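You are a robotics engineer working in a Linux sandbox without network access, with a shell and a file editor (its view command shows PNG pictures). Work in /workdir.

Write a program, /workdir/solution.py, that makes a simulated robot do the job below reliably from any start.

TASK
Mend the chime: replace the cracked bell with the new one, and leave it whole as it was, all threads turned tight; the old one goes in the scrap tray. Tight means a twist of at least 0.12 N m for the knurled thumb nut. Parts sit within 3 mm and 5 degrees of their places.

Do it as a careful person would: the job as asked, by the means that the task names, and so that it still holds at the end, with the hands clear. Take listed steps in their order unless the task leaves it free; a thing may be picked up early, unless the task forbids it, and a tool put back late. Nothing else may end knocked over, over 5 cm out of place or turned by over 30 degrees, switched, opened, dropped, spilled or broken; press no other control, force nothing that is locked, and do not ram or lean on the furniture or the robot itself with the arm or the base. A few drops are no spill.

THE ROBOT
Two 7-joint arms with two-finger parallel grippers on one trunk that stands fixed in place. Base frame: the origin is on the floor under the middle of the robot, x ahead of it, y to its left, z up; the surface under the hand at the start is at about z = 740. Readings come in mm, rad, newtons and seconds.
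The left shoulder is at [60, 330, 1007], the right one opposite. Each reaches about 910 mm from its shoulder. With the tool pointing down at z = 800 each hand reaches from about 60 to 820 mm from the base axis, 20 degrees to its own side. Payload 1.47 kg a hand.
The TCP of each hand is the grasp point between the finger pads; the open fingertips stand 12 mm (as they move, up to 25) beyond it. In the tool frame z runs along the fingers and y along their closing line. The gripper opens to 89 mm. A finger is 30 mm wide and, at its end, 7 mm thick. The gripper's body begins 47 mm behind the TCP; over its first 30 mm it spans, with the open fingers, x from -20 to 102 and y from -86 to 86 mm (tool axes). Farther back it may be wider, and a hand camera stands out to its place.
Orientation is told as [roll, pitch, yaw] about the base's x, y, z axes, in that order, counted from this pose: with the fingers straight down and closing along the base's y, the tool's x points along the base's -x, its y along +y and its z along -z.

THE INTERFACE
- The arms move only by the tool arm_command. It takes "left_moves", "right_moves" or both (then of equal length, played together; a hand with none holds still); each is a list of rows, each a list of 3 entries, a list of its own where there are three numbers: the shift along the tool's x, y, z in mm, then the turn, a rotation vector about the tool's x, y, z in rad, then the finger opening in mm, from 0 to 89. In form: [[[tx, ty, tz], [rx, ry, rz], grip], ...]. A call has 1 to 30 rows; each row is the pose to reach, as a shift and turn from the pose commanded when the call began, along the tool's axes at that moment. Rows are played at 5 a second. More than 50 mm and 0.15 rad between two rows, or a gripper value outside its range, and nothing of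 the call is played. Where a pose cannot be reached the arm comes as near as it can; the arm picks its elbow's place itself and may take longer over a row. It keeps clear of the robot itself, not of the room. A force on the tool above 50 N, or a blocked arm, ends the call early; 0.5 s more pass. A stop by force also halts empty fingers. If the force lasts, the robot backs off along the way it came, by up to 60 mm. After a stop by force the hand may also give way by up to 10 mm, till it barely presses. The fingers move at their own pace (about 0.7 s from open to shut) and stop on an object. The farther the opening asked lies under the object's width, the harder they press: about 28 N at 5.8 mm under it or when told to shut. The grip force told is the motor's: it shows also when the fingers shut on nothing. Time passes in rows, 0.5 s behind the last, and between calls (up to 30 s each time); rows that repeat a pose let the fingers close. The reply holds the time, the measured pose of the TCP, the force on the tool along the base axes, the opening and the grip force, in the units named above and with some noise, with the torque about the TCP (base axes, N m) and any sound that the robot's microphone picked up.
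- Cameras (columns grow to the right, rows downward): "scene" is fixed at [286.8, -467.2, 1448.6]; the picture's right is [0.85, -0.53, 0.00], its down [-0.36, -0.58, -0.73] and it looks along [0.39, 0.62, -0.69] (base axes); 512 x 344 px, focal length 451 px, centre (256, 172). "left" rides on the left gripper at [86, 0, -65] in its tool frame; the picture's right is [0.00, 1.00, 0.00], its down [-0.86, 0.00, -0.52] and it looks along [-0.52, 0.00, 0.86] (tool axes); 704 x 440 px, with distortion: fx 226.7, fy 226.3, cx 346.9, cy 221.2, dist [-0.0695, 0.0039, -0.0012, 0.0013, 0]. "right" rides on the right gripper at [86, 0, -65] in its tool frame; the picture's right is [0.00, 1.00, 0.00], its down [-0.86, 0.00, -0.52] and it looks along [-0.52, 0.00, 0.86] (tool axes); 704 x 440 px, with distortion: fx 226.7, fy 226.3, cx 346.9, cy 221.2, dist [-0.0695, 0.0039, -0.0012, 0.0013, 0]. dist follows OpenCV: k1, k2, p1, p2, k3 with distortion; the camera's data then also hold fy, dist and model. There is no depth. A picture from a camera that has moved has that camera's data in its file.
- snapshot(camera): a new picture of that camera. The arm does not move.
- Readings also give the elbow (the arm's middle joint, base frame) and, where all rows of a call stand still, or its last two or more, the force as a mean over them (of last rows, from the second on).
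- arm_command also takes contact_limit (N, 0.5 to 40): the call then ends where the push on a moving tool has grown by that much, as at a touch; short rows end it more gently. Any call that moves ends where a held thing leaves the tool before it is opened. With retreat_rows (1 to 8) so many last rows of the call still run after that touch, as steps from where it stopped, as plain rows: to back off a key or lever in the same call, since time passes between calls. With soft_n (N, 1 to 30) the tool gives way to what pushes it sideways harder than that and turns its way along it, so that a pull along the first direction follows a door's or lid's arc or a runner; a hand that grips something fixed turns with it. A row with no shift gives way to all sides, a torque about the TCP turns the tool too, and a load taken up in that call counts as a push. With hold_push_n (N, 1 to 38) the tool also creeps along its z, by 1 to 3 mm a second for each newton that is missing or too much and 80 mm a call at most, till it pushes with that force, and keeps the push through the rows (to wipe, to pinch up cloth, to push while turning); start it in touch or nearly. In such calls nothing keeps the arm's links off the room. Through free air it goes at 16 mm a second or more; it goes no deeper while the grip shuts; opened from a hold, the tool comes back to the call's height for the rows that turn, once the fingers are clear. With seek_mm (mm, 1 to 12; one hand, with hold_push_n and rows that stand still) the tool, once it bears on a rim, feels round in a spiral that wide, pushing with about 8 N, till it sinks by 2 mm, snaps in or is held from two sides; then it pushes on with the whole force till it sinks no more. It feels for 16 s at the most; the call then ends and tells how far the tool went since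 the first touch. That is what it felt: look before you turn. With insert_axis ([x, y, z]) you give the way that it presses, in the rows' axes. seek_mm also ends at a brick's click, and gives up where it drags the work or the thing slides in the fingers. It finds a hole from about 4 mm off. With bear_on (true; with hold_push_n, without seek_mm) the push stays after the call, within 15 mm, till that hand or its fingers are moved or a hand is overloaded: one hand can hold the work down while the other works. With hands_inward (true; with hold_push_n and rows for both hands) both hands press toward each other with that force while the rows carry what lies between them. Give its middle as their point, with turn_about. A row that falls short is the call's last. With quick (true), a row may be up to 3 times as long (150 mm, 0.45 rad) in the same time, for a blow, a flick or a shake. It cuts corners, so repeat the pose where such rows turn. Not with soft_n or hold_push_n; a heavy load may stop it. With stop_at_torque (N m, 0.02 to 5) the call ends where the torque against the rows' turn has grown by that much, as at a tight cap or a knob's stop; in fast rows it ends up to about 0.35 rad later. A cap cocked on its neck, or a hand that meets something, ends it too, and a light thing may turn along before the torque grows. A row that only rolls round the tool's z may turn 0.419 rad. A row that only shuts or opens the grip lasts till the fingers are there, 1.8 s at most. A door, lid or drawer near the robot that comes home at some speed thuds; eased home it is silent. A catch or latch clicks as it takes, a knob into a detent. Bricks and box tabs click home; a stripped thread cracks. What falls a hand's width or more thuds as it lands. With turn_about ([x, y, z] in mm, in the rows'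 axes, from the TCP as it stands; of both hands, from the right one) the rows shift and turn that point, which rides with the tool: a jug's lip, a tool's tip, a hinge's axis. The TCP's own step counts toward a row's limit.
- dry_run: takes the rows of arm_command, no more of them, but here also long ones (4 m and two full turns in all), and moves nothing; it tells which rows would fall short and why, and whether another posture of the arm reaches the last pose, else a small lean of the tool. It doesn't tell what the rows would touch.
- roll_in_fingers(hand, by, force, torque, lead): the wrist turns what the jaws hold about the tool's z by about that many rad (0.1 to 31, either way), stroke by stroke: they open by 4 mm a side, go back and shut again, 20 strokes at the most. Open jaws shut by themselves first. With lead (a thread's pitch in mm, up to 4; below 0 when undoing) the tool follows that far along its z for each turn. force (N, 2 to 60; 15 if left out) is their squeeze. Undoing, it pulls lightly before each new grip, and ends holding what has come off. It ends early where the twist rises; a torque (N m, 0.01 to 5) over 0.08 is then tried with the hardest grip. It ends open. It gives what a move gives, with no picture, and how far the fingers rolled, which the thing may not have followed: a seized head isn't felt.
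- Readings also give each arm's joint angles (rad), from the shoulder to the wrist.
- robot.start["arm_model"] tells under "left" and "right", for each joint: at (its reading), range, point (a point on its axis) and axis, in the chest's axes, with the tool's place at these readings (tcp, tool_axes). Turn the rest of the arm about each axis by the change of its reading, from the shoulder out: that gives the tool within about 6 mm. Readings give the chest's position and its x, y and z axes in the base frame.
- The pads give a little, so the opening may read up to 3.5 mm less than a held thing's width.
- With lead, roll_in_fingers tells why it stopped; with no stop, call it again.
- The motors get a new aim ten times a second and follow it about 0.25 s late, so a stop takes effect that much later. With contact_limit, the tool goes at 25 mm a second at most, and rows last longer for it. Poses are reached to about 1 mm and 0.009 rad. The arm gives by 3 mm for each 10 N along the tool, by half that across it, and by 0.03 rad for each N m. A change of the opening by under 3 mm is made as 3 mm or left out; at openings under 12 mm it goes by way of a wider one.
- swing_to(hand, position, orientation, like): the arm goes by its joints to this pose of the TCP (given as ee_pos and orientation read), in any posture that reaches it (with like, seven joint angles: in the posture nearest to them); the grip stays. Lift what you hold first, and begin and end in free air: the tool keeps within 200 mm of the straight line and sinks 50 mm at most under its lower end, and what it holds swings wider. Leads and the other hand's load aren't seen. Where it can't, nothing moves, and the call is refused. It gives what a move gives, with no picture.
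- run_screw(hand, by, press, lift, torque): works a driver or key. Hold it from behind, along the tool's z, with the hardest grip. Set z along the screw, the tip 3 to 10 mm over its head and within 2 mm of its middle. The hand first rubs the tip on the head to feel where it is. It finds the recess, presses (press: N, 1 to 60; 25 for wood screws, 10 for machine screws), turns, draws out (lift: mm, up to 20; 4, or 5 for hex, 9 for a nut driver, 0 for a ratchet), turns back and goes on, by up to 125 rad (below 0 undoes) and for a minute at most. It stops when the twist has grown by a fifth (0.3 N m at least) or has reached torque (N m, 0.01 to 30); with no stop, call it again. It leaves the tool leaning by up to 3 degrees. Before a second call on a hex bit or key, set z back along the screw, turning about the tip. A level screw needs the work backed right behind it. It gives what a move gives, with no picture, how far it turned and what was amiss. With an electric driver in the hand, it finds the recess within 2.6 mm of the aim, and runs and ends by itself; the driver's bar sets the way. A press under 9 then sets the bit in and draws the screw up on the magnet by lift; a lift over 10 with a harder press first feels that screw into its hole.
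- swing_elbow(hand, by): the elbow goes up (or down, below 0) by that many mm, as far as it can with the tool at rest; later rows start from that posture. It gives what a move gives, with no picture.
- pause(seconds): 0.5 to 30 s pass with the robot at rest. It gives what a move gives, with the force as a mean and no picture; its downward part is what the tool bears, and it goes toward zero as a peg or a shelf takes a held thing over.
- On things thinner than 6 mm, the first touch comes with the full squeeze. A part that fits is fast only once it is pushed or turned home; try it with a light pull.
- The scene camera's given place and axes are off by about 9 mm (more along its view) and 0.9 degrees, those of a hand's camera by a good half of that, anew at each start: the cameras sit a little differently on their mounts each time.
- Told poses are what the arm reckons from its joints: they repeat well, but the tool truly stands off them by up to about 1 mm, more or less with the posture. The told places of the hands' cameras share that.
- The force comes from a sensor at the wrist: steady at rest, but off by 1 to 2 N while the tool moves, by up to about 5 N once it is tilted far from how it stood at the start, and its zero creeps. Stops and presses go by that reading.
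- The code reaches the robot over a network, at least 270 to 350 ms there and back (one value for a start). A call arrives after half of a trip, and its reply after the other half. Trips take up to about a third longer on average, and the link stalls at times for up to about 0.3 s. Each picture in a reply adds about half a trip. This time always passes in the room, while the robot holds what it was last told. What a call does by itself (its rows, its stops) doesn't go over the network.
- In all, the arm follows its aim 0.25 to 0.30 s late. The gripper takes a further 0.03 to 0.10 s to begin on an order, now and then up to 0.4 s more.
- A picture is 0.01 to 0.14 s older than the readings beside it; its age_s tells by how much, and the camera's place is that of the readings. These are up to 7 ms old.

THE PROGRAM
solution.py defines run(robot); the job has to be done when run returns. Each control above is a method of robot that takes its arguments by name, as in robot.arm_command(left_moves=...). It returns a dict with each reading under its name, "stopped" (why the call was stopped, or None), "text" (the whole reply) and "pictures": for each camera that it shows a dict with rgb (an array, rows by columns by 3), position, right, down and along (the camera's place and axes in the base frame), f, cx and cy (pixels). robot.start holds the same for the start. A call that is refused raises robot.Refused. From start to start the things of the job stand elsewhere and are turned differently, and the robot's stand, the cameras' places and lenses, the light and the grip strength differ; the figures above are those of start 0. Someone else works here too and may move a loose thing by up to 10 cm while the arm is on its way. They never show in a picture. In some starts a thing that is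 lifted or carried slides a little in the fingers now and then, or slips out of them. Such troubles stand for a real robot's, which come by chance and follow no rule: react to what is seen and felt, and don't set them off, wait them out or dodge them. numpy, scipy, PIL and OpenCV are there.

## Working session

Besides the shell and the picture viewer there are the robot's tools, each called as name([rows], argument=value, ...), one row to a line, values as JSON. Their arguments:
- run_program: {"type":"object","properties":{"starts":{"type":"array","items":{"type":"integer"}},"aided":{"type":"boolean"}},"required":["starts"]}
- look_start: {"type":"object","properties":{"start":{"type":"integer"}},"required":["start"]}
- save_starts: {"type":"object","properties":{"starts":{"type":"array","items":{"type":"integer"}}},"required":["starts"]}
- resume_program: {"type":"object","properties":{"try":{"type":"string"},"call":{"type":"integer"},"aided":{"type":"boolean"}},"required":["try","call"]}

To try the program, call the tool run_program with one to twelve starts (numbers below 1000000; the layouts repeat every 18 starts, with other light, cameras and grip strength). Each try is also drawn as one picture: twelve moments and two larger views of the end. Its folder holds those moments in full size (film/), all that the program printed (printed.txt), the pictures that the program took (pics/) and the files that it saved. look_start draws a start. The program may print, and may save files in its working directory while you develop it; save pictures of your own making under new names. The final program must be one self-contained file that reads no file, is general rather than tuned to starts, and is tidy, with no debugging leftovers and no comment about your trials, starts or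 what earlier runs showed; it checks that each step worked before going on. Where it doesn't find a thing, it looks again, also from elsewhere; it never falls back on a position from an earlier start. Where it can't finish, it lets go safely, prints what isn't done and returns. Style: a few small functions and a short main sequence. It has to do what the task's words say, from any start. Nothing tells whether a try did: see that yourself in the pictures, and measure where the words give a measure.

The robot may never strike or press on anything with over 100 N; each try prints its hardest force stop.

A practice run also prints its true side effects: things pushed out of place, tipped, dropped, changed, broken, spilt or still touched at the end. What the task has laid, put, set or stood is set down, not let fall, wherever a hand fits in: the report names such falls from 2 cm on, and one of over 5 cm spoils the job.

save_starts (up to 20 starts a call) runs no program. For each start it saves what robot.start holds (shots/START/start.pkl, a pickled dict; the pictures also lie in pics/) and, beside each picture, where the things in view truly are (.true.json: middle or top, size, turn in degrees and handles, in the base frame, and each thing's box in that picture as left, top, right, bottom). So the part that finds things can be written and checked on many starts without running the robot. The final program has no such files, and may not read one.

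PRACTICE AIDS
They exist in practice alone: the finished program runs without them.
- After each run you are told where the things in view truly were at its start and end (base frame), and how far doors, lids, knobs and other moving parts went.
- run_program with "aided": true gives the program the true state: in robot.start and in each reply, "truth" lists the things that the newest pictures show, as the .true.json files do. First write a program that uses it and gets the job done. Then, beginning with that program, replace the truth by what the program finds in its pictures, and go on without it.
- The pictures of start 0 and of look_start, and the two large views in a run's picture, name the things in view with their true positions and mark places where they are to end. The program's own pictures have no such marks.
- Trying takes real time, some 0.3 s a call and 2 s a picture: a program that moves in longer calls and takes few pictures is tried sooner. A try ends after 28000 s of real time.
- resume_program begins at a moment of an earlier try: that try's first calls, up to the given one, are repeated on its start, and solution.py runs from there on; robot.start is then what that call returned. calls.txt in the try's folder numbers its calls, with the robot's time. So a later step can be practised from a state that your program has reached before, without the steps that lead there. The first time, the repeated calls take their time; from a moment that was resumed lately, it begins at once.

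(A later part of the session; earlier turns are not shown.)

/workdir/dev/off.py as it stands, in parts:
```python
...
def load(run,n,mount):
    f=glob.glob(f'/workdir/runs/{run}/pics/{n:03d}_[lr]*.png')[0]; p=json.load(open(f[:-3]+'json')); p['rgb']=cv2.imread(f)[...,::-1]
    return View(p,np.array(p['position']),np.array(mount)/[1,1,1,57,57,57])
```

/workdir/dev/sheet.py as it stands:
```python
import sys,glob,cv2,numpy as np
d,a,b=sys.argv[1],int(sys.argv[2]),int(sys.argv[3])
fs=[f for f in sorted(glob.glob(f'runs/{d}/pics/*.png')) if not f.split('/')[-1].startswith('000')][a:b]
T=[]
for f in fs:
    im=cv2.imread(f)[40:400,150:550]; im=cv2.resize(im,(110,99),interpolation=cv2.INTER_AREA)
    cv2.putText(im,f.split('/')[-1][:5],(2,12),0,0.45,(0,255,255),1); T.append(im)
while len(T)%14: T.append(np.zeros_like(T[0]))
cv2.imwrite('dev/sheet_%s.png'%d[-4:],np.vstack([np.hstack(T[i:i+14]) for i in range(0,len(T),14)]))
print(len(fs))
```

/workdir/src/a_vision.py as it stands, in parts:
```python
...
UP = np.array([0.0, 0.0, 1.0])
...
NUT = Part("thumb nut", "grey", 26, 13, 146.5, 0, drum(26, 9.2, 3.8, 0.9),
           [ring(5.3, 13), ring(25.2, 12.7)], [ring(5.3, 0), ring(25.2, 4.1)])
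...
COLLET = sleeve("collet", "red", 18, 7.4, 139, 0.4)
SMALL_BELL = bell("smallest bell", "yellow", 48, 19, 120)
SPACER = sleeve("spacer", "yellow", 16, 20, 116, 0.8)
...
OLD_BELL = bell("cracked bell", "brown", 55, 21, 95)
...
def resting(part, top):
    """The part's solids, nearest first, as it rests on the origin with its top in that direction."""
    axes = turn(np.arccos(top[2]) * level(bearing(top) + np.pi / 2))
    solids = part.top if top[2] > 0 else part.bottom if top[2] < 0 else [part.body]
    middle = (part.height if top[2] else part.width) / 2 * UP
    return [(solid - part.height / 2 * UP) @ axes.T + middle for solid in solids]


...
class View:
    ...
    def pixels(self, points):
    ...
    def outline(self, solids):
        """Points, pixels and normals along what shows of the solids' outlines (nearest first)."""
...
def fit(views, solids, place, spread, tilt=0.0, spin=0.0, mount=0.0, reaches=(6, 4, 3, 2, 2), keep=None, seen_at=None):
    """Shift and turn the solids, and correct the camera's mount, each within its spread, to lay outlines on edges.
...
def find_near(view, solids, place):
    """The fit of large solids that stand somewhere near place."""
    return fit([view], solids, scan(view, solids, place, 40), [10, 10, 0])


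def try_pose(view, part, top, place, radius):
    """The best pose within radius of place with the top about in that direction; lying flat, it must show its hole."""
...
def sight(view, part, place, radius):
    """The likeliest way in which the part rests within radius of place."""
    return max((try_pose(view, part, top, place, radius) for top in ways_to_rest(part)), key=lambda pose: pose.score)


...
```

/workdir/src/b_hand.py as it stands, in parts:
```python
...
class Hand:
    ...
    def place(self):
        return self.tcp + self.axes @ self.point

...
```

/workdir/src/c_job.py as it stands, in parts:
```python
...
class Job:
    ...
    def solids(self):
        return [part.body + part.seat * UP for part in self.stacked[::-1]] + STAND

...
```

View /workdir/dev/z.png

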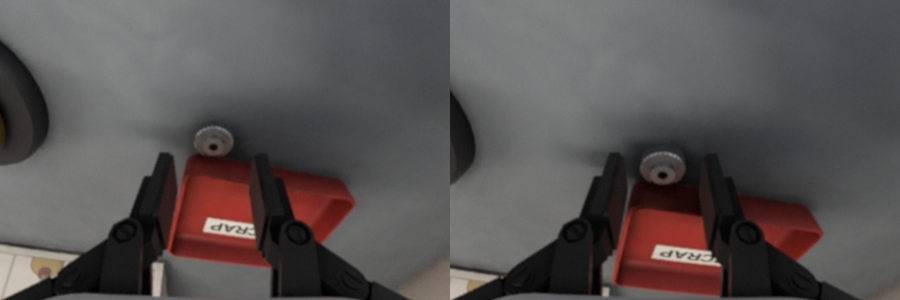

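View /workdir/dev/z2.png

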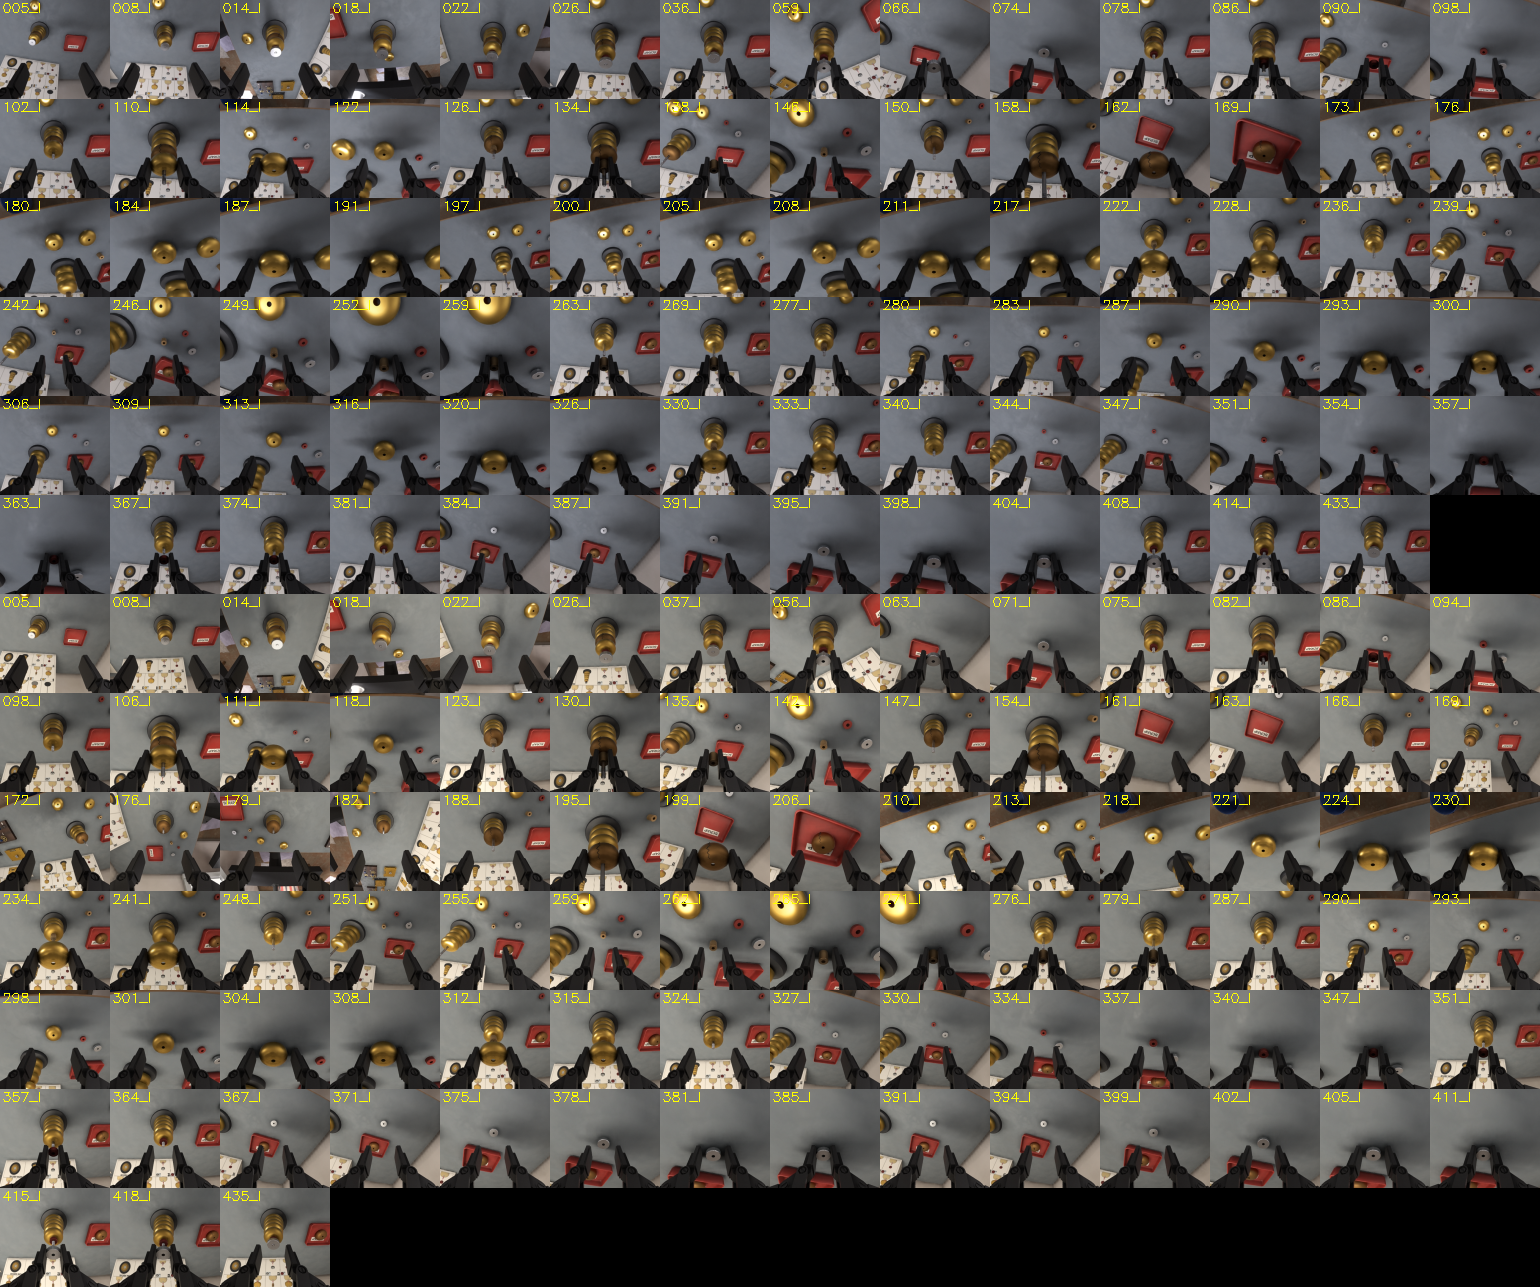

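View /workdir/dev/z3.png

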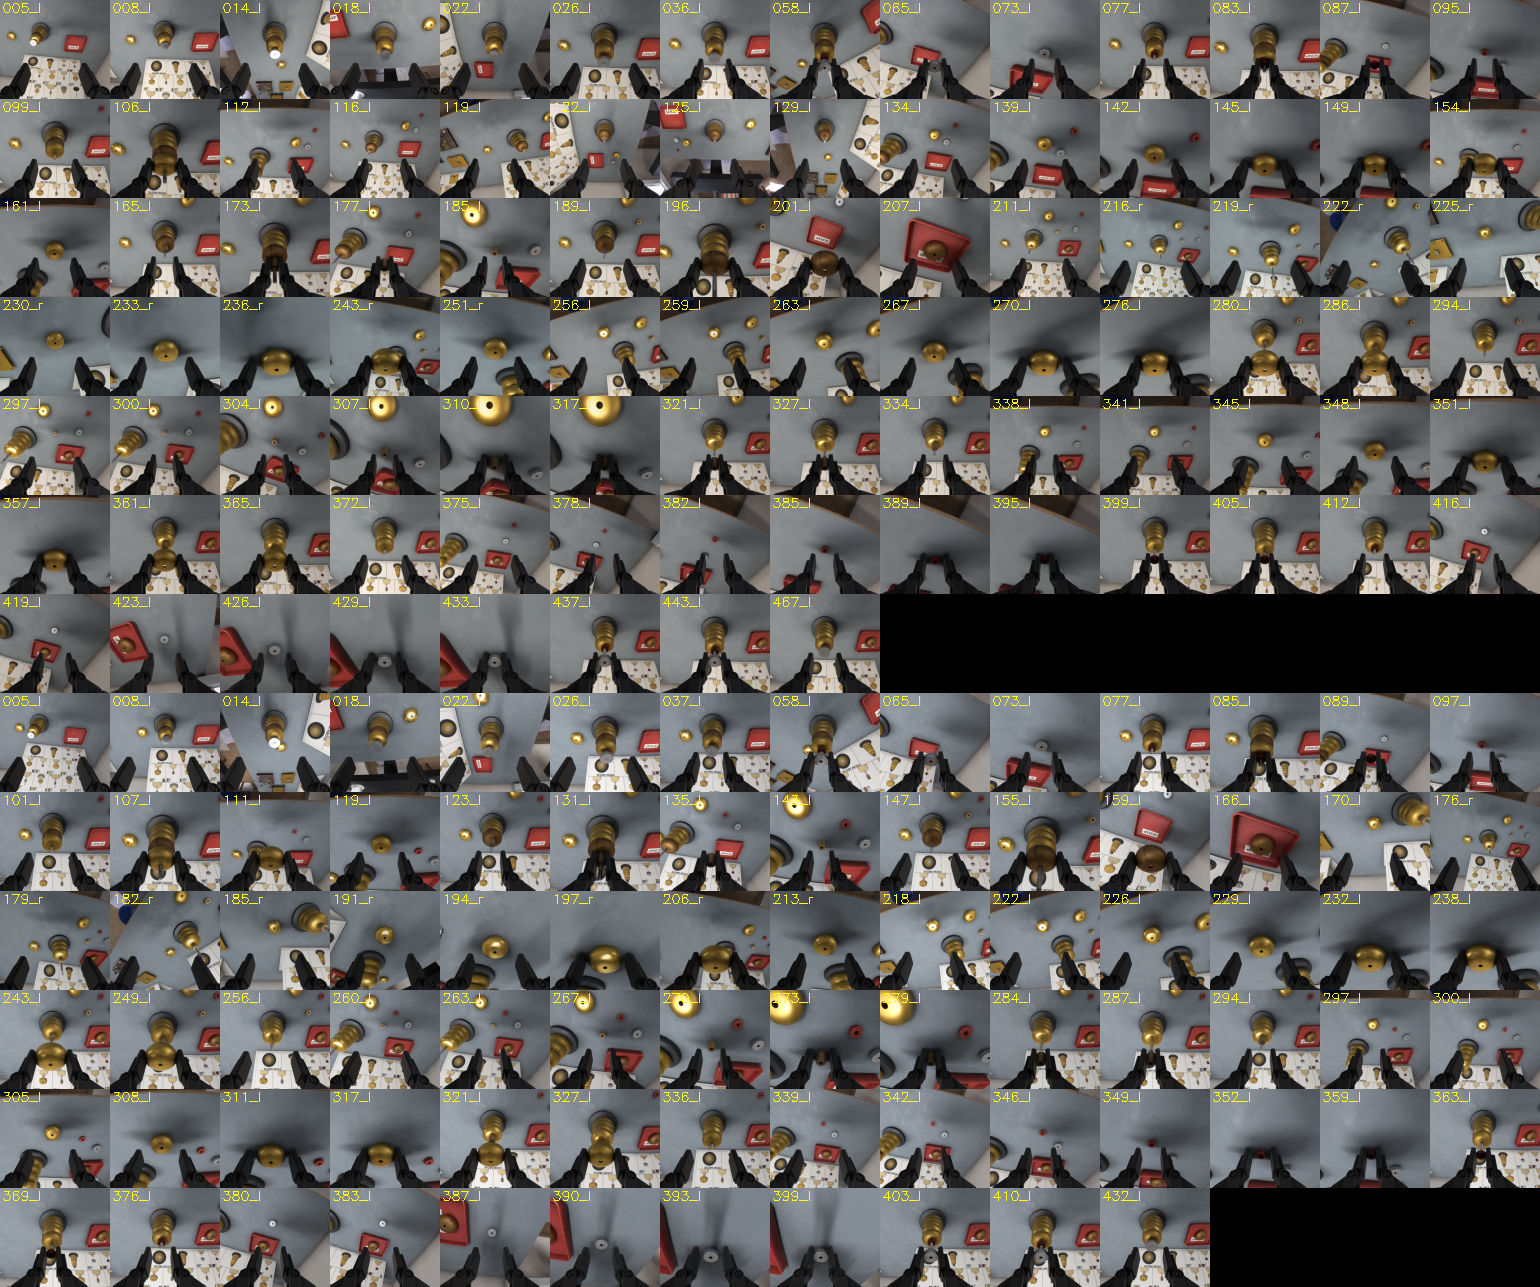

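View /workdir/dev/z4.png

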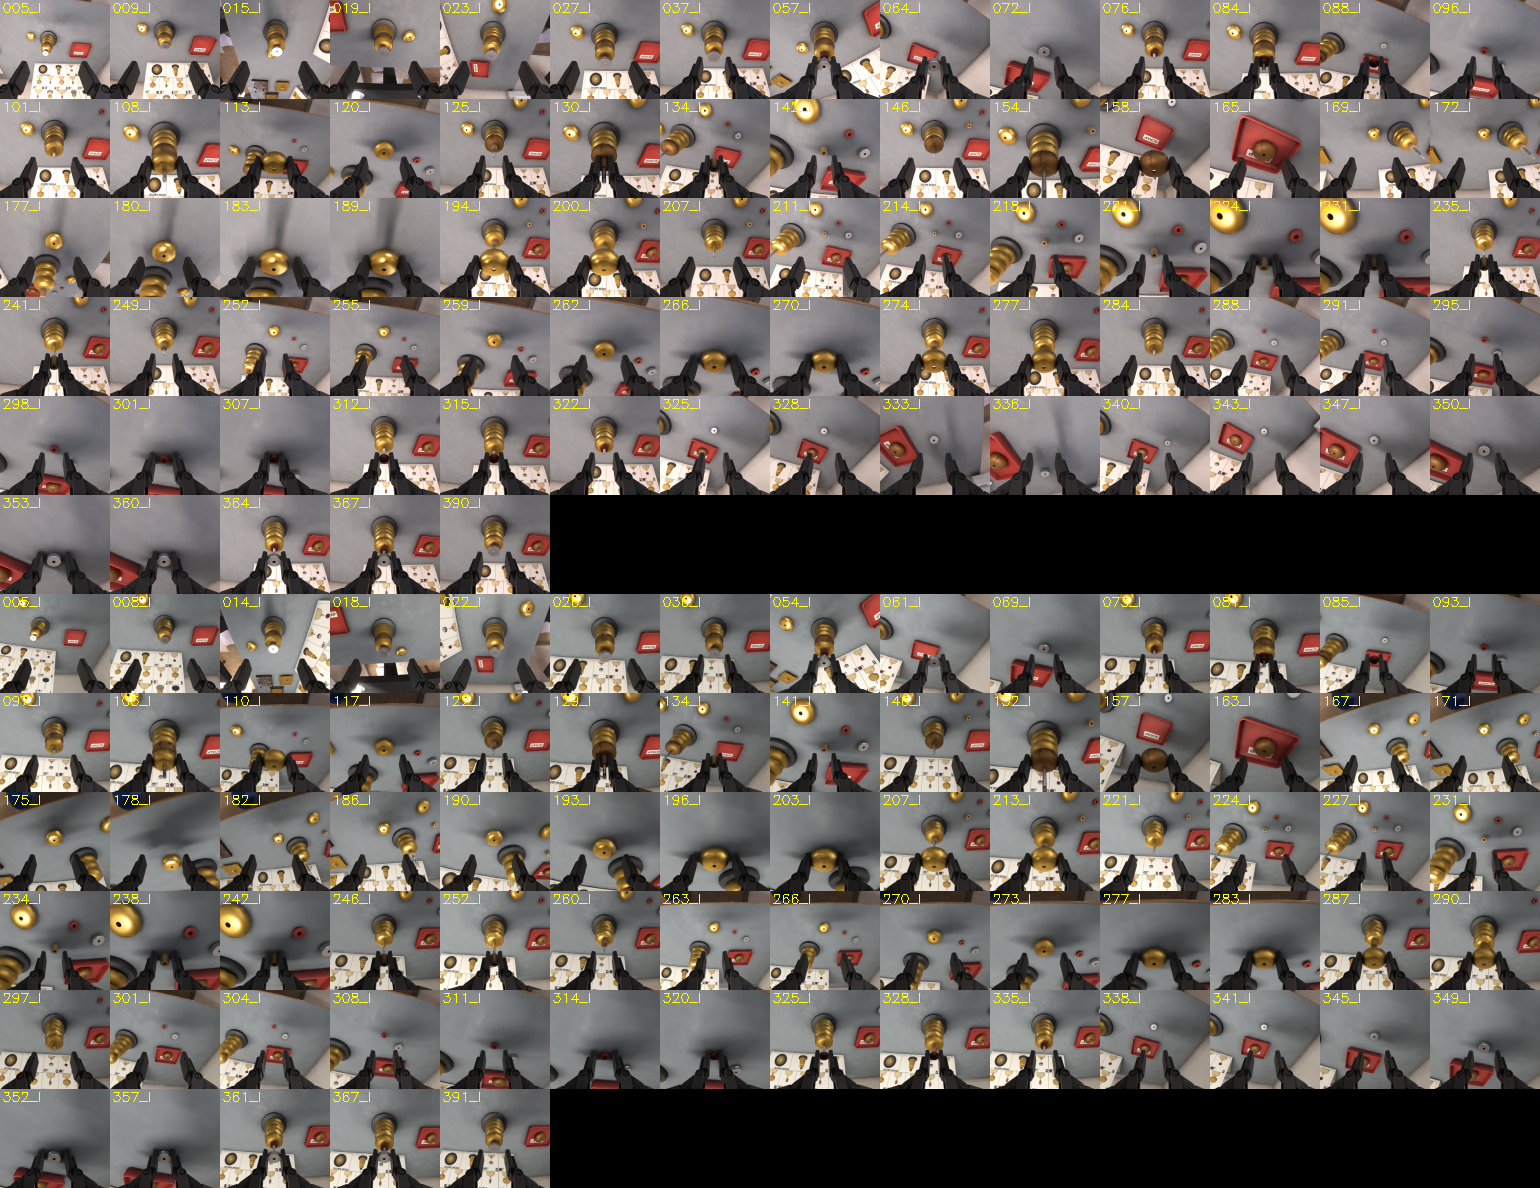

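run_program(starts=[2012,2013,2014,2015,2016,2017])

```text
start 2012: the program ran to its end; ended at 914 s after 371 calls; force stops 0; side effects: none; picture: runs/050_start2012/film.png
truly, at the start (base frame, mm): largest bell middle [620.0, 40.0, 773.0], turned -90.0 degrees; second largest bell middle [620.0, 40.0, 797.0], turned -90.0 degrees; middle bell middle [620.0, 40.0, 821.0], turned -90.0 degrees; new bell middle [553.0, -87.0, 751.0], turned -14.0 degrees; smallest bell middle [620.0, 40.0, 869.0], turned -90.0 degrees; red fibre collet middle [620.0, 40.0, 883.0], turned -90.0 degrees; knurled thumb nut middle [620.0, 40.0, 893.0], turned -90.0 degrees; cracked bell middle [620.0, 40.0, 845.0], turned -90.0 degrees; scrap top [680.0, 260.0, 744.0], turned -90.0 degrees; fly arbor middle [493.0, -348.0, 777.0], turned -90.0 degrees; pin wheel middle [555.0, -383.0, 777.0], turned -90.0 degrees; warning wheel middle [493.0, -418.0, 777.0], turned -90.0 degrees; strike train block middle [525.0, -405.0, 748.0], turned -90.0 degrees; bell stand middle [620.0, 40.0, 820.0], turned -90.0 degrees; great wheel middle [555.0, -453.0, 777.0], turned -90.0 degrees
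truly, at the end (base frame, mm): largest bell middle [620.0, 40.0, 773.0], turned -90.0 degrees; second largest bell middle [620.0, 40.0, 797.0], turned -90.0 degrees; middle bell middle [620.0, 40.0, 821.0], turned -90.0 degrees; new bell middle [553.0, -87.0, 751.0], turned -14.0 degrees; smallest bell middle [620.0, 40.0, 869.0], turned -89.0 degrees; red fibre collet middle [620.0, 40.0, 883.0], turned -94.0 degrees; knurled thumb nut middle [555.0, 236.0, 746.0], turned -100.0 degrees; cracked bell middle [620.0, 40.0, 845.0], turned -90.0 degrees; scrap top [680.0, 260.0, 744.0], turned -90.0 degrees; fly arbor middle [493.0, -348.0, 777.0], turned -90.0 degrees; scrap tray middle [680.0, 260.0, 752.0], turned -90.0 degrees; pin wheel middle [555.0, -383.0, 777.0], turned -90.0 degrees; warning wheel middle [493.0, -418.0, 777.0], turned -90.0 degrees; bell stand middle [620.0, 40.0, 820.0], turned -90.0 degrees; strike train block middle [525.0, -405.0, 748.0], turned -90.0 degrees; great wheel middle [555.0, -453.0, 777.0], turned -90.0 degrees
Gave up: the thumb nut is no longer there. Not done: take off the thumb nut, take off the collet, take off the smallest bell, take off the spacer, scrap the cracked bell, put on the new bell, put on the spacer, put on the smallest bell, put on the collet, put on the thumb nut

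start 2013: the program ran to its end; ended at 999 s after 382 calls; force stops 0; side effects: none; picture: runs/050_start2013/film.png
truly, at the start (base frame, mm): largest bell middle [620.0, 40.0, 773.0], turned -90.0 degrees; second largest bell middle [620.0, 40.0, 797.0], turned -90.0 degrees; middle bell middle [620.0, 40.0, 821.0], turned -90.0 degrees; new bell middle [462.0, -96.0, 751.0], turned -26.0 degrees; smallest bell middle [620.0, 40.0, 869.0], turned -90.0 degrees; red fibre collet middle [620.0, 40.0, 883.0], turned -90.0 degrees; knurled thumb nut middle [620.0, 40.0, 893.0], turned -90.0 degrees; cracked bell middle [620.0, 40.0, 845.0], turned -90.0 degrees; scrap top [680.0, 260.0, 744.0], turned -90.0 degrees; fly arbor middle [493.0, -348.0, 777.0], turned -90.0 degrees; pin wheel middle [555.0, -383.0, 777.0], turned -90.0 degrees; warning wheel middle [493.0, -418.0, 777.0], turned -90.0 degrees; bell stand middle [620.0, 40.0, 820.0], turned -90.0 degrees; scrap tray middle [680.0, 260.0, 752.0], turned -90.0 degrees; strike train block middle [525.0, -405.0, 748.0], turned -90.0 degrees; great wheel middle [555.0, -453.0, 777.0], turned -90.0 degrees
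truly, at the end (base frame, mm): largest bell middle [620.0, 40.0, 773.0], turned -90.0 degrees; second largest bell middle [620.0, 40.0, 797.0], turned -90.0 degrees; middle bell middle [620.0, 40.0, 821.0], turned -90.0 degrees; new bell middle [620.0, 40.0, 845.0], turned -8.0 degrees; smallest bell middle [619.0, 40.0, 869.0], turned -124.0 degrees; red fibre collet middle [619.0, 40.0, 882.0], turned -89.0 degrees; knurled thumb nut middle [620.0, 40.0, 893.0], turned -25.0 degrees; cracked bell middle [683.0, 261.0, 755.0], turned -69.0 degrees; scrap top [680.0, 260.0, 744.0], turned -90.0 degrees; scrap tray middle [680.0, 260.0, 752.0], turned -90.0 degrees; fly arbor middle [493.0, -348.0, 777.0], turned -90.0 degrees; pin wheel middle [555.0, -383.0, 777.0], turned -90.0 degrees; bell stand middle [620.0, 40.0, 820.0], turned -90.0 degrees; warning wheel middle [493.0, -418.0, 777.0], turned -90.0 degrees; strike train block middle [525.0, -405.0, 748.0], turned -90.0 degrees; great wheel middle [555.0, -453.0, 777.0], turned -90.0 degrees

start 2014: the program ran to its end; ended at 975 s after 367 calls; force stops 0; side effects: none; picture: runs/050_start2014/film.png
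truly, at the start (base frame, mm): largest bell middle [720.0, 90.0, 773.0], turned -90.0 degrees; second largest bell middle [720.0, 90.0, 797.0], turned -90.0 degrees; middle bell middle [720.0, 90.0, 821.0], turned -90.0 degrees; new bell middle [621.0, -126.0, 751.0], turned 3.0 degrees; smallest bell middle [720.0, 90.0, 869.0], turned -90.0 degrees; knurled thumb nut middle [720.0, 90.0, 893.0], turned -90.0 degrees; cracked bell middle [720.0, 90.0, 845.0], turned -90.0 degrees; scrap top [780.0, 310.0, 744.0], turned -90.0 degrees; fly arbor middle [593.0, -298.0, 777.0], turned -90.0 degrees; warning wheel middle [593.0, -368.0, 777.0], turned -90.0 degrees; pin wheel middle [655.0, -333.0, 777.0], turned -90.0 degrees; strike train block middle [625.0, -355.0, 748.0], turned -90.0 degrees; great wheel middle [655.0, -403.0, 777.0], turned -90.0 degrees
truly, at the end (base frame, mm): largest bell middle [720.0, 90.0, 773.0], turned -90.0 degrees; second largest bell middle [720.0, 90.0, 797.0], turned -90.0 degrees; middle bell middle [720.0, 90.0, 821.0], turned -90.0 degrees; new bell middle [720.0, 90.0, 845.0], turned 20.0 degrees; smallest bell middle [720.0, 90.0, 869.0], turned -91.0 degrees; red fibre collet middle [720.0, 90.0, 882.0], turned -91.0 degrees; knurled thumb nut middle [720.0, 90.0, 893.0], turned 20.0 degrees; cracked bell middle [782.0, 312.0, 755.0], turned -71.0 degrees; scrap top [780.0, 310.0, 744.0], turned -90.0 degrees; fly arbor middle [593.0, -298.0, 777.0], turned -90.0 degrees; scrap tray middle [780.0, 310.0, 752.0], turned -90.0 degrees; warning wheel middle [593.0, -368.0, 777.0], turned -90.0 degrees; bell stand middle [720.0, 90.0, 820.0], turned -90.0 degrees; pin wheel middle [655.0, -333.0, 777.0], turned -90.0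 degrees; strike train block middle [625.0, -355.0, 748.0], turned -90.0 degrees; great wheel middle [655.0, -403.0, 777.0], turned -90.0 degrees

start 2015: the program ran to its end; ended at 2107 s after 989 calls; force stops 0; side effects: none; picture: runs/050_start2015/film.png
truly, at the start (base frame, mm): largest bell middle [620.0, 40.0, 773.0], turned -90.0 degrees; second largest bell middle [620.0, 40.0, 797.0], turned -90.0 degrees; middle bell middle [620.0, 40.0, 821.0], turned -90.0 degrees; new bell middle [589.0, -210.0, 751.0], turned 152.0 degrees; smallest bell middle [620.0, 40.0, 869.0], turned -90.0 degrees; red fibre collet middle [620.0, 40.0, 883.0], turned -90.0 degrees; knurled thumb nut middle [620.0, 40.0, 893.0], turned -90.0 degrees; cracked bell middle [620.0, 40.0, 845.0], turned -90.0 degrees; scrap top [680.0, 260.0, 744.0], turned -90.0 degrees; fly arbor middle [493.0, -348.0, 777.0], turned -90.0 degrees; pin wheel middle [555.0, -383.0, 777.0], turned -90.0 degrees; warning wheel middle [493.0, -418.0, 777.0], turned -90.0 degrees; scrap tray middle [680.0, 260.0, 752.0], turned -90.0 degrees; bell stand middle [620.0, 40.0, 820.0], turned -90.0 degrees; strike train block middle [525.0, -405.0, 748.0], turned -90.0 degrees; great wheel middle [555.0, -453.0, 777.0], turned -90.0 degrees
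truly, at the end (base frame, mm): largest bell middle [620.0, 40.0, 773.0], turned -90.0 degrees; second largest bell middle [620.0, 40.0, 797.0], turned -90.0 degrees; middle bell middle [620.0, 40.0, 821.0], turned -90.0 degrees; new bell middle [620.0, 40.0, 845.0], turned 23.0 degrees; smallest bell middle [620.0, 40.0, 869.0], turned -90.0 degrees; red fibre collet middle [620.0, 40.0, 882.0], turned -90.0 degrees; knurled thumb nut middle [620.0, 40.0, 893.0], turned 6.0 degrees; cracked bell middle [683.0, 262.0, 755.0], turned -68.0 degrees; scrap top [680.0, 260.0, 744.0], turned -90.0 degrees; scrap tray middle [680.0, 260.0, 752.0], turned -90.0 degrees; fly arbor middle [493.0, -348.0, 777.0], turned -90.0 degrees; bell stand middle [620.0, 40.0, 820.0], turned -90.0 degrees; pin wheel middle [555.0, -383.0, 777.0], turned -90.0 degrees; warning wheel middle [493.0, -418.0, 777.0], turned -90.0 degrees; strike train block middle [525.0, -405.0, 748.0], turned -90.0 degrees; great wheel middle [555.0, -453.0, 777.0], turned -90.0 degrees

start 2016: the program ran to its end; ended at 915 s after 348 calls; force stops 0; side effects: none; picture: runs/050_start2016/film.png
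truly, at the start (base frame, mm): largest bell middle [620.0, 40.0, 773.0], turned -90.0 degrees; second largest bell middle [620.0, 40.0, 797.0], turned -90.0 degrees; middle bell middle [620.0, 40.0, 821.0], turned -90.0 degrees; new bell middle [571.0, -157.0, 751.0], turned -23.0 degrees; smallest bell middle [620.0, 40.0, 869.0], turned -90.0 degrees; red fibre collet middle [620.0, 40.0, 883.0], turned -90.0 degrees; knurled thumb nut middle [620.0, 40.0, 893.0], turned -90.0 degrees; cracked bell middle [620.0, 40.0, 845.0], turned -90.0 degrees; scrap top [680.0, 260.0, 744.0], turned -90.0 degrees; fly arbor middle [493.0, -348.0, 777.0], turned -90.0 degrees; pin wheel middle [555.0, -383.0, 777.0], turned -90.0 degrees; warning wheel middle [493.0, -418.0, 777.0], turned -90.0 degrees; strike train block middle [525.0, -405.0, 748.0], turned -90.0 degrees; bell stand middle [620.0, 40.0, 820.0], turned -90.0 degrees; great wheel middle [555.0, -453.0, 777.0], turned -90.0 degrees
truly, at the end (base frame, mm): largest bell middle [620.0, 40.0, 773.0], turned -90.0 degrees; second largest bell middle [620.0, 40.0, 797.0], turned -90.0 degrees; middle bell middle [620.0, 40.0, 821.0], turned -90.0 degrees; new bell middle [620.0, 40.0, 845.0], turned -8.0 degrees; smallest bell middle [620.0, 40.0, 869.0], turned -90.0 degrees; red fibre collet middle [620.0, 40.0, 882.0], turned -89.0 degrees; knurled thumb nut middle [620.0, 40.0, 893.0], turned -24.0 degrees; cracked bell middle [682.0, 262.0, 755.0], turned -69.0 degrees; scrap top [680.0, 260.0, 744.0], turned -90.0 degrees; fly arbor middle [493.0, -348.0, 777.0], turned -90.0 degrees; scrap tray middle [680.0, 260.0, 752.0], turned -90.0 degrees; pin wheel middle [555.0, -383.0, 777.0], turned -90.0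 degrees; warning wheel middle [493.0, -418.0, 777.0], turned -90.0 degrees; bell stand middle [620.0, 40.0, 820.0], turned -90.0 degrees; strike train block middle [525.0, -405.0, 748.0], turned -90.0 degrees; great wheel middle [555.0, -453.0, 777.0], turned -90.0 degrees

start 2017: the program ran to its end; ended at 992 s after 385 calls; force stops 0; side effects: none; picture: runs/050_start2017/film.png
truly, at the start (base frame, mm): largest bell middle [670.0, -10.0, 773.0], turned -90.0 degrees; second largest bell middle [670.0, -10.0, 797.0], turned -90.0 degrees; middle bell middle [670.0, -10.0, 821.0], turned -90.0 degrees; new bell middle [637.0, -152.0, 751.0], turned 98.0 degrees; smallest bell middle [670.0, -10.0, 869.0], turned -90.0 degrees; knurled thumb nut middle [670.0, -10.0, 893.0], turned -90.0 degrees; cracked bell middle [670.0, -10.0, 845.0], turned -90.0 degrees; scrap top [730.0, 210.0, 744.0], turned -90.0 degrees
truly, at the end (base frame, mm): largest bell middle [670.0, -10.0, 773.0], turned -90.0 degrees; second largest bell middle [670.0, -10.0, 797.0], turned -90.0 degrees; middle bell middle [670.0, -10.0, 821.0], turned -90.0 degrees; new bell middle [670.0, -11.0, 845.0], turned 117.0 degrees; smallest bell middle [670.0, -10.0, 869.0], turned -90.0 degrees; red fibre collet middle [670.0, -10.0, 882.0], turned -90.0 degrees; knurled thumb nut middle [670.0, -10.0, 893.0], turned 32.0 degrees; cracked bell middle [733.0, 211.0, 755.0], turned -71.0 degrees; scrap top [730.0, 210.0, 744.0], turned -90.0 degrees; scrap tray middle [730.0, 210.0, 752.0], turned -90.0 degrees; bell stand middle [670.0, -10.0, 820.0], turned -90.0 degrees
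```

```bash
cd /workdir; python dev/sheet.py 050_start2012 5 47; python dev/sheet.py 050_start2015 22 134; ls runs/050_start2012/pics | head -40 | tr '\n' ' '; cat dev/off.py
```

```text
42
112
000_left.json 000_left.png 000_right.json 000_right.png 000_scene.json 000_scene.png 005_left.json 005_left.png 009_left.json 009_left.png 015_left.json 015_left.png 019_left.json 019_left.png 023_left.json 023_left.png 027_left.json 027_left.png 038_left.json 038_left.png 059_left.json 059_left.png 068_left.json 068_left.png 071_left.json 071_left.png 076_left.json 076_left.png 079_left.json 079_left.png 082_left.json 082_left.png 087_left.json 087_left.png 090_left.json 090_left.png 094_left.json 094_left.png 098_left.json 098_left.png import sys,json,glob,types,cv2,numpy as np
np.set_printoptions(precision=2,suppress=True,linewidth=200)
M=types.ModuleType('M'); sys.modules['M']=M
exec(''.join(open(f'/workdir/src/{n}.py').read() for n in('a_vision','b_hand','c_job')),M.__dict__)
from M import *
def load(run,n,mount):
    f=glob.glob(f'/workdir/runs/{run}/pics/{n:03d}_[lr]*.png')[0]; p=json.load(open(f[:-3]+'json')); p['rgb']=cv2.imread(f)[...,::-1]
    return View(p,np.array(p['position']),np.array(mount)/[1,1,1,57,57,57])
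```

View /workdir/dev/sheet_2012.png

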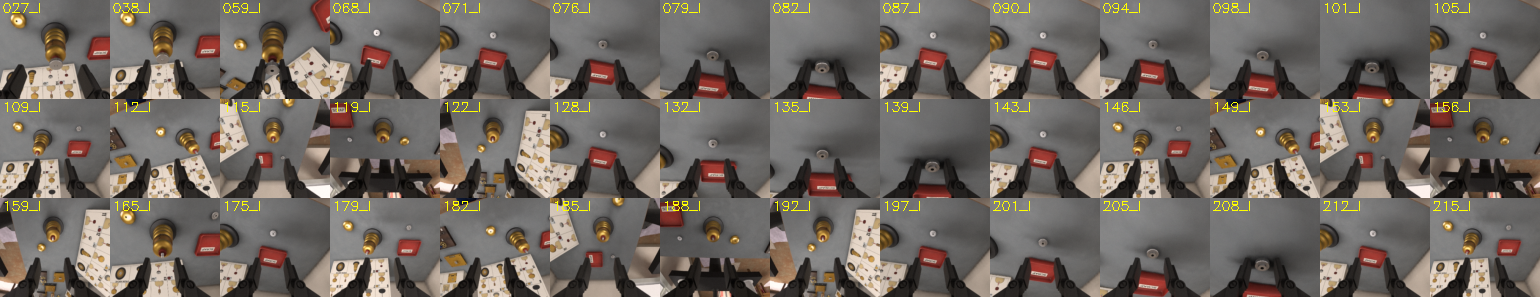

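```bash
cd /workdir; cat > dev/t40.py <<'E'
import sys; sys.path.insert(0,'/workdir/dev')
from off import *
run='050_start2012'
class J: stacked=[OLD_BELL, SPACER, SMALL_BELL, COLLET, NUT]
sol=Job.solids(J); st=np.array([620,40,740.])
V=[load(run,n,[0]*6) for n in (5,9,15,19,23,27)]
f=fit(V,sol,st,[3,3,0],mount=4,reaches=(6,6,4,3,2,2),seen_at=[find_near(v,sol,st).place for v in V]); print(f)
mount=f.mount*[1,1,1,57,57,57]; print(mount)
P=np.array([555,236,740.]); T=[]
for n in (68,71,76,79,82,94,98,101,132,135,139):
    v=load(run,n,mount)
    print(n, *[f'{p.place[:2]} {p.score:.2f} |' for p in (try_pose(v,NUT,t,P,8) for t in (UP,-UP))], sight(v,NUT,P,8))
    if n in (76,79,82,139):
        c=v.pixels(P+7*UP); im=cv2.imread(f'/workdir/runs/{run}/pics/{n:03d}_left.png'); x,y=np.int32(c)-45
        im=cv2.resize(im[y:y+90,x:x+90],None,fx=4,fy=4,interpolation=cv2.INTER_CUBIC)
        p=try_pose(v,NUT,-UP,P,8)
        for u in v.outline([s+p.place for s in resting(NUT,-UP)])[1]: cv2.circle(im,tuple(np.int32((u-[x,y]+.5)*4)),1,(0,255,0),-1)
        T.append(im)
cv2.imwrite('/workdir/dev/z.png',np.hstack(T))
E
OMP_NUM_THREADS=1 python dev/t40.py
```

```text
Fit(place=array([618.68,  39.87, 740.  ]), tilt=np.float64(0.0), spin=np.float64(0.0), mount=array([ 2.32, -1.12,  8.66, -0.01,  0.01, -0.  ]), match=np.float64(0.8138026864289023), contrast=np.float32(0.6624097))
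[ 2.32 -1.12  8.66 -0.55  0.61 -0.15]
68 [552.11 236.04] 1.05 | [553.11 236.  ] 1.08 | Pose(place=array([553.11, 236.  , 740.  ]), top=array([-0., -0., -1.]), score=np.float32(1.08))
71 [551.43 235.54] 1.05 | [552.4  235.87] 1.02 | Pose(place=array([551.43, 235.54, 740.  ]), top=array([0., 0., 1.]), score=np.float32(1.0541667))
76 [550.48 235.55] 0.00 | [552.64 236.08] 0.82 | Pose(place=array([552.64, 236.08, 740.  ]), top=array([-0., -0., -1.]), score=np.float32(0.821303))
79 [552.81 235.88] 0.55 | [552.72 236.22] 0.60 | Pose(place=array([552.72, 236.22, 740.  ]), top=array([-0., -0., -1.]), score=np.float32(0.6040712))
82 [548.66 234.65] 0.00 | [552.93 236.05] 0.68 | Pose(place=array([552.93, 236.05, 740.  ]), top=array([-0., -0., -1.]), score=np.float32(0.6772571))
94 [550.5  235.46] 0.00 | [552.81 235.98] 0.78 | Pose(place=array([552.81, 235.98, 740.  ]), top=array([-0., -0., -1.]), score=np.float32(0.78056))
98 [552.74 236.18] 0.55 | [552.83 236.14] 0.60 | Pose(place=array([552.83, 236.14, 740.  ]), top=array([-0., -0., -1.]), score=np.float32(0.5972004))
101 [548.97 235.11] 0.00 | [553.59 236.29] 0.69 | Pose(place=array([553.59, 236.29, 740.  ]), top=array([-0., -0., -1.]), score=np.float32(0.68667126))
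132 [550.65 236.1 ] 0.00 | [552.89 236.06] 0.84 | Pose(place=array([552.89, 236.06, 740.  ]), top=array([-0., -0., -1.]), score=np.float32(0.83771354))
135 [552.42 236.22] 0.55 | [552.38 236.4 ] 0.52 | Pose(place=array([552.42, 236.22, 740.  ]), top=array([0., 0., 1.]), score=np.float32(0.5546081))
139 [548.48 236.13] 0.00 | [553.12 236.09] 0.74 | Pose(place=array([553.12, 236.09, 740.  ]), top=array([-0., -0., -1.]), score=np.float32(0.73874813))
```

View /workdir/dev/z.png

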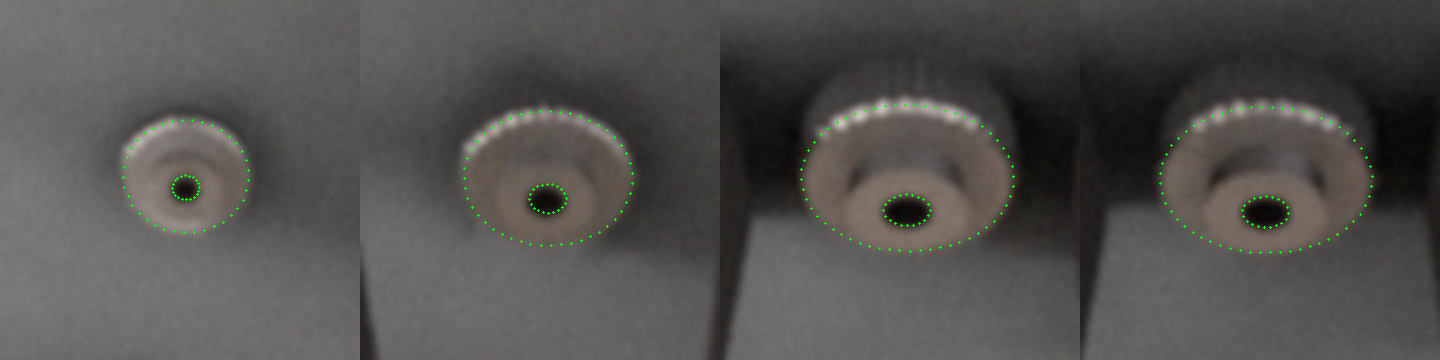

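View /workdir/dev/sheet_2015.png

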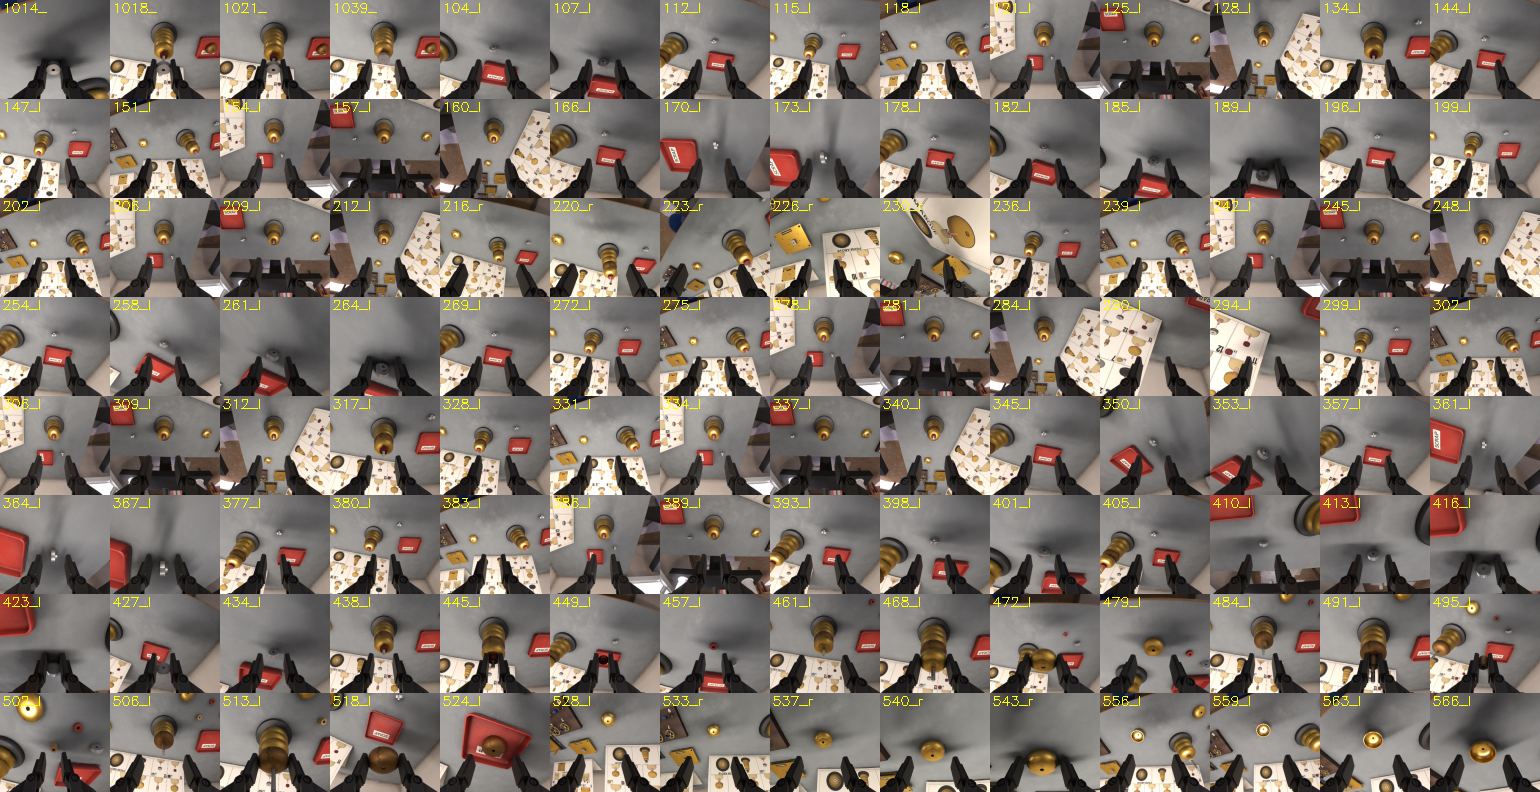

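```bash
cd /workdir; for n in 076 079 082 101 139; do python -c "
import json;p=json.load(open('runs/050_start2012/pics/${n}_left.json'));print('$n',p['position'])"; done; for n in 073 076 079; do python -c "
import json;p=json.load(open('runs/049_start2005/pics/${n}_left.json'));print('2005 $n',p['position'])"; done
```

```text
076 [469.6, 213.9, 920.2]
079 [469.6, 213.7, 865.1]
082 [469.2, 214.0, 831.1]
101 [469.4, 214.4, 831.4]
139 [466.5, 230.5, 831.1]
2005 073 [526.7, 189.2, 920.1]
2005 076 [526.6, 188.9, 865.0]
2005 079 [526.0, 189.2, 840.2]
```

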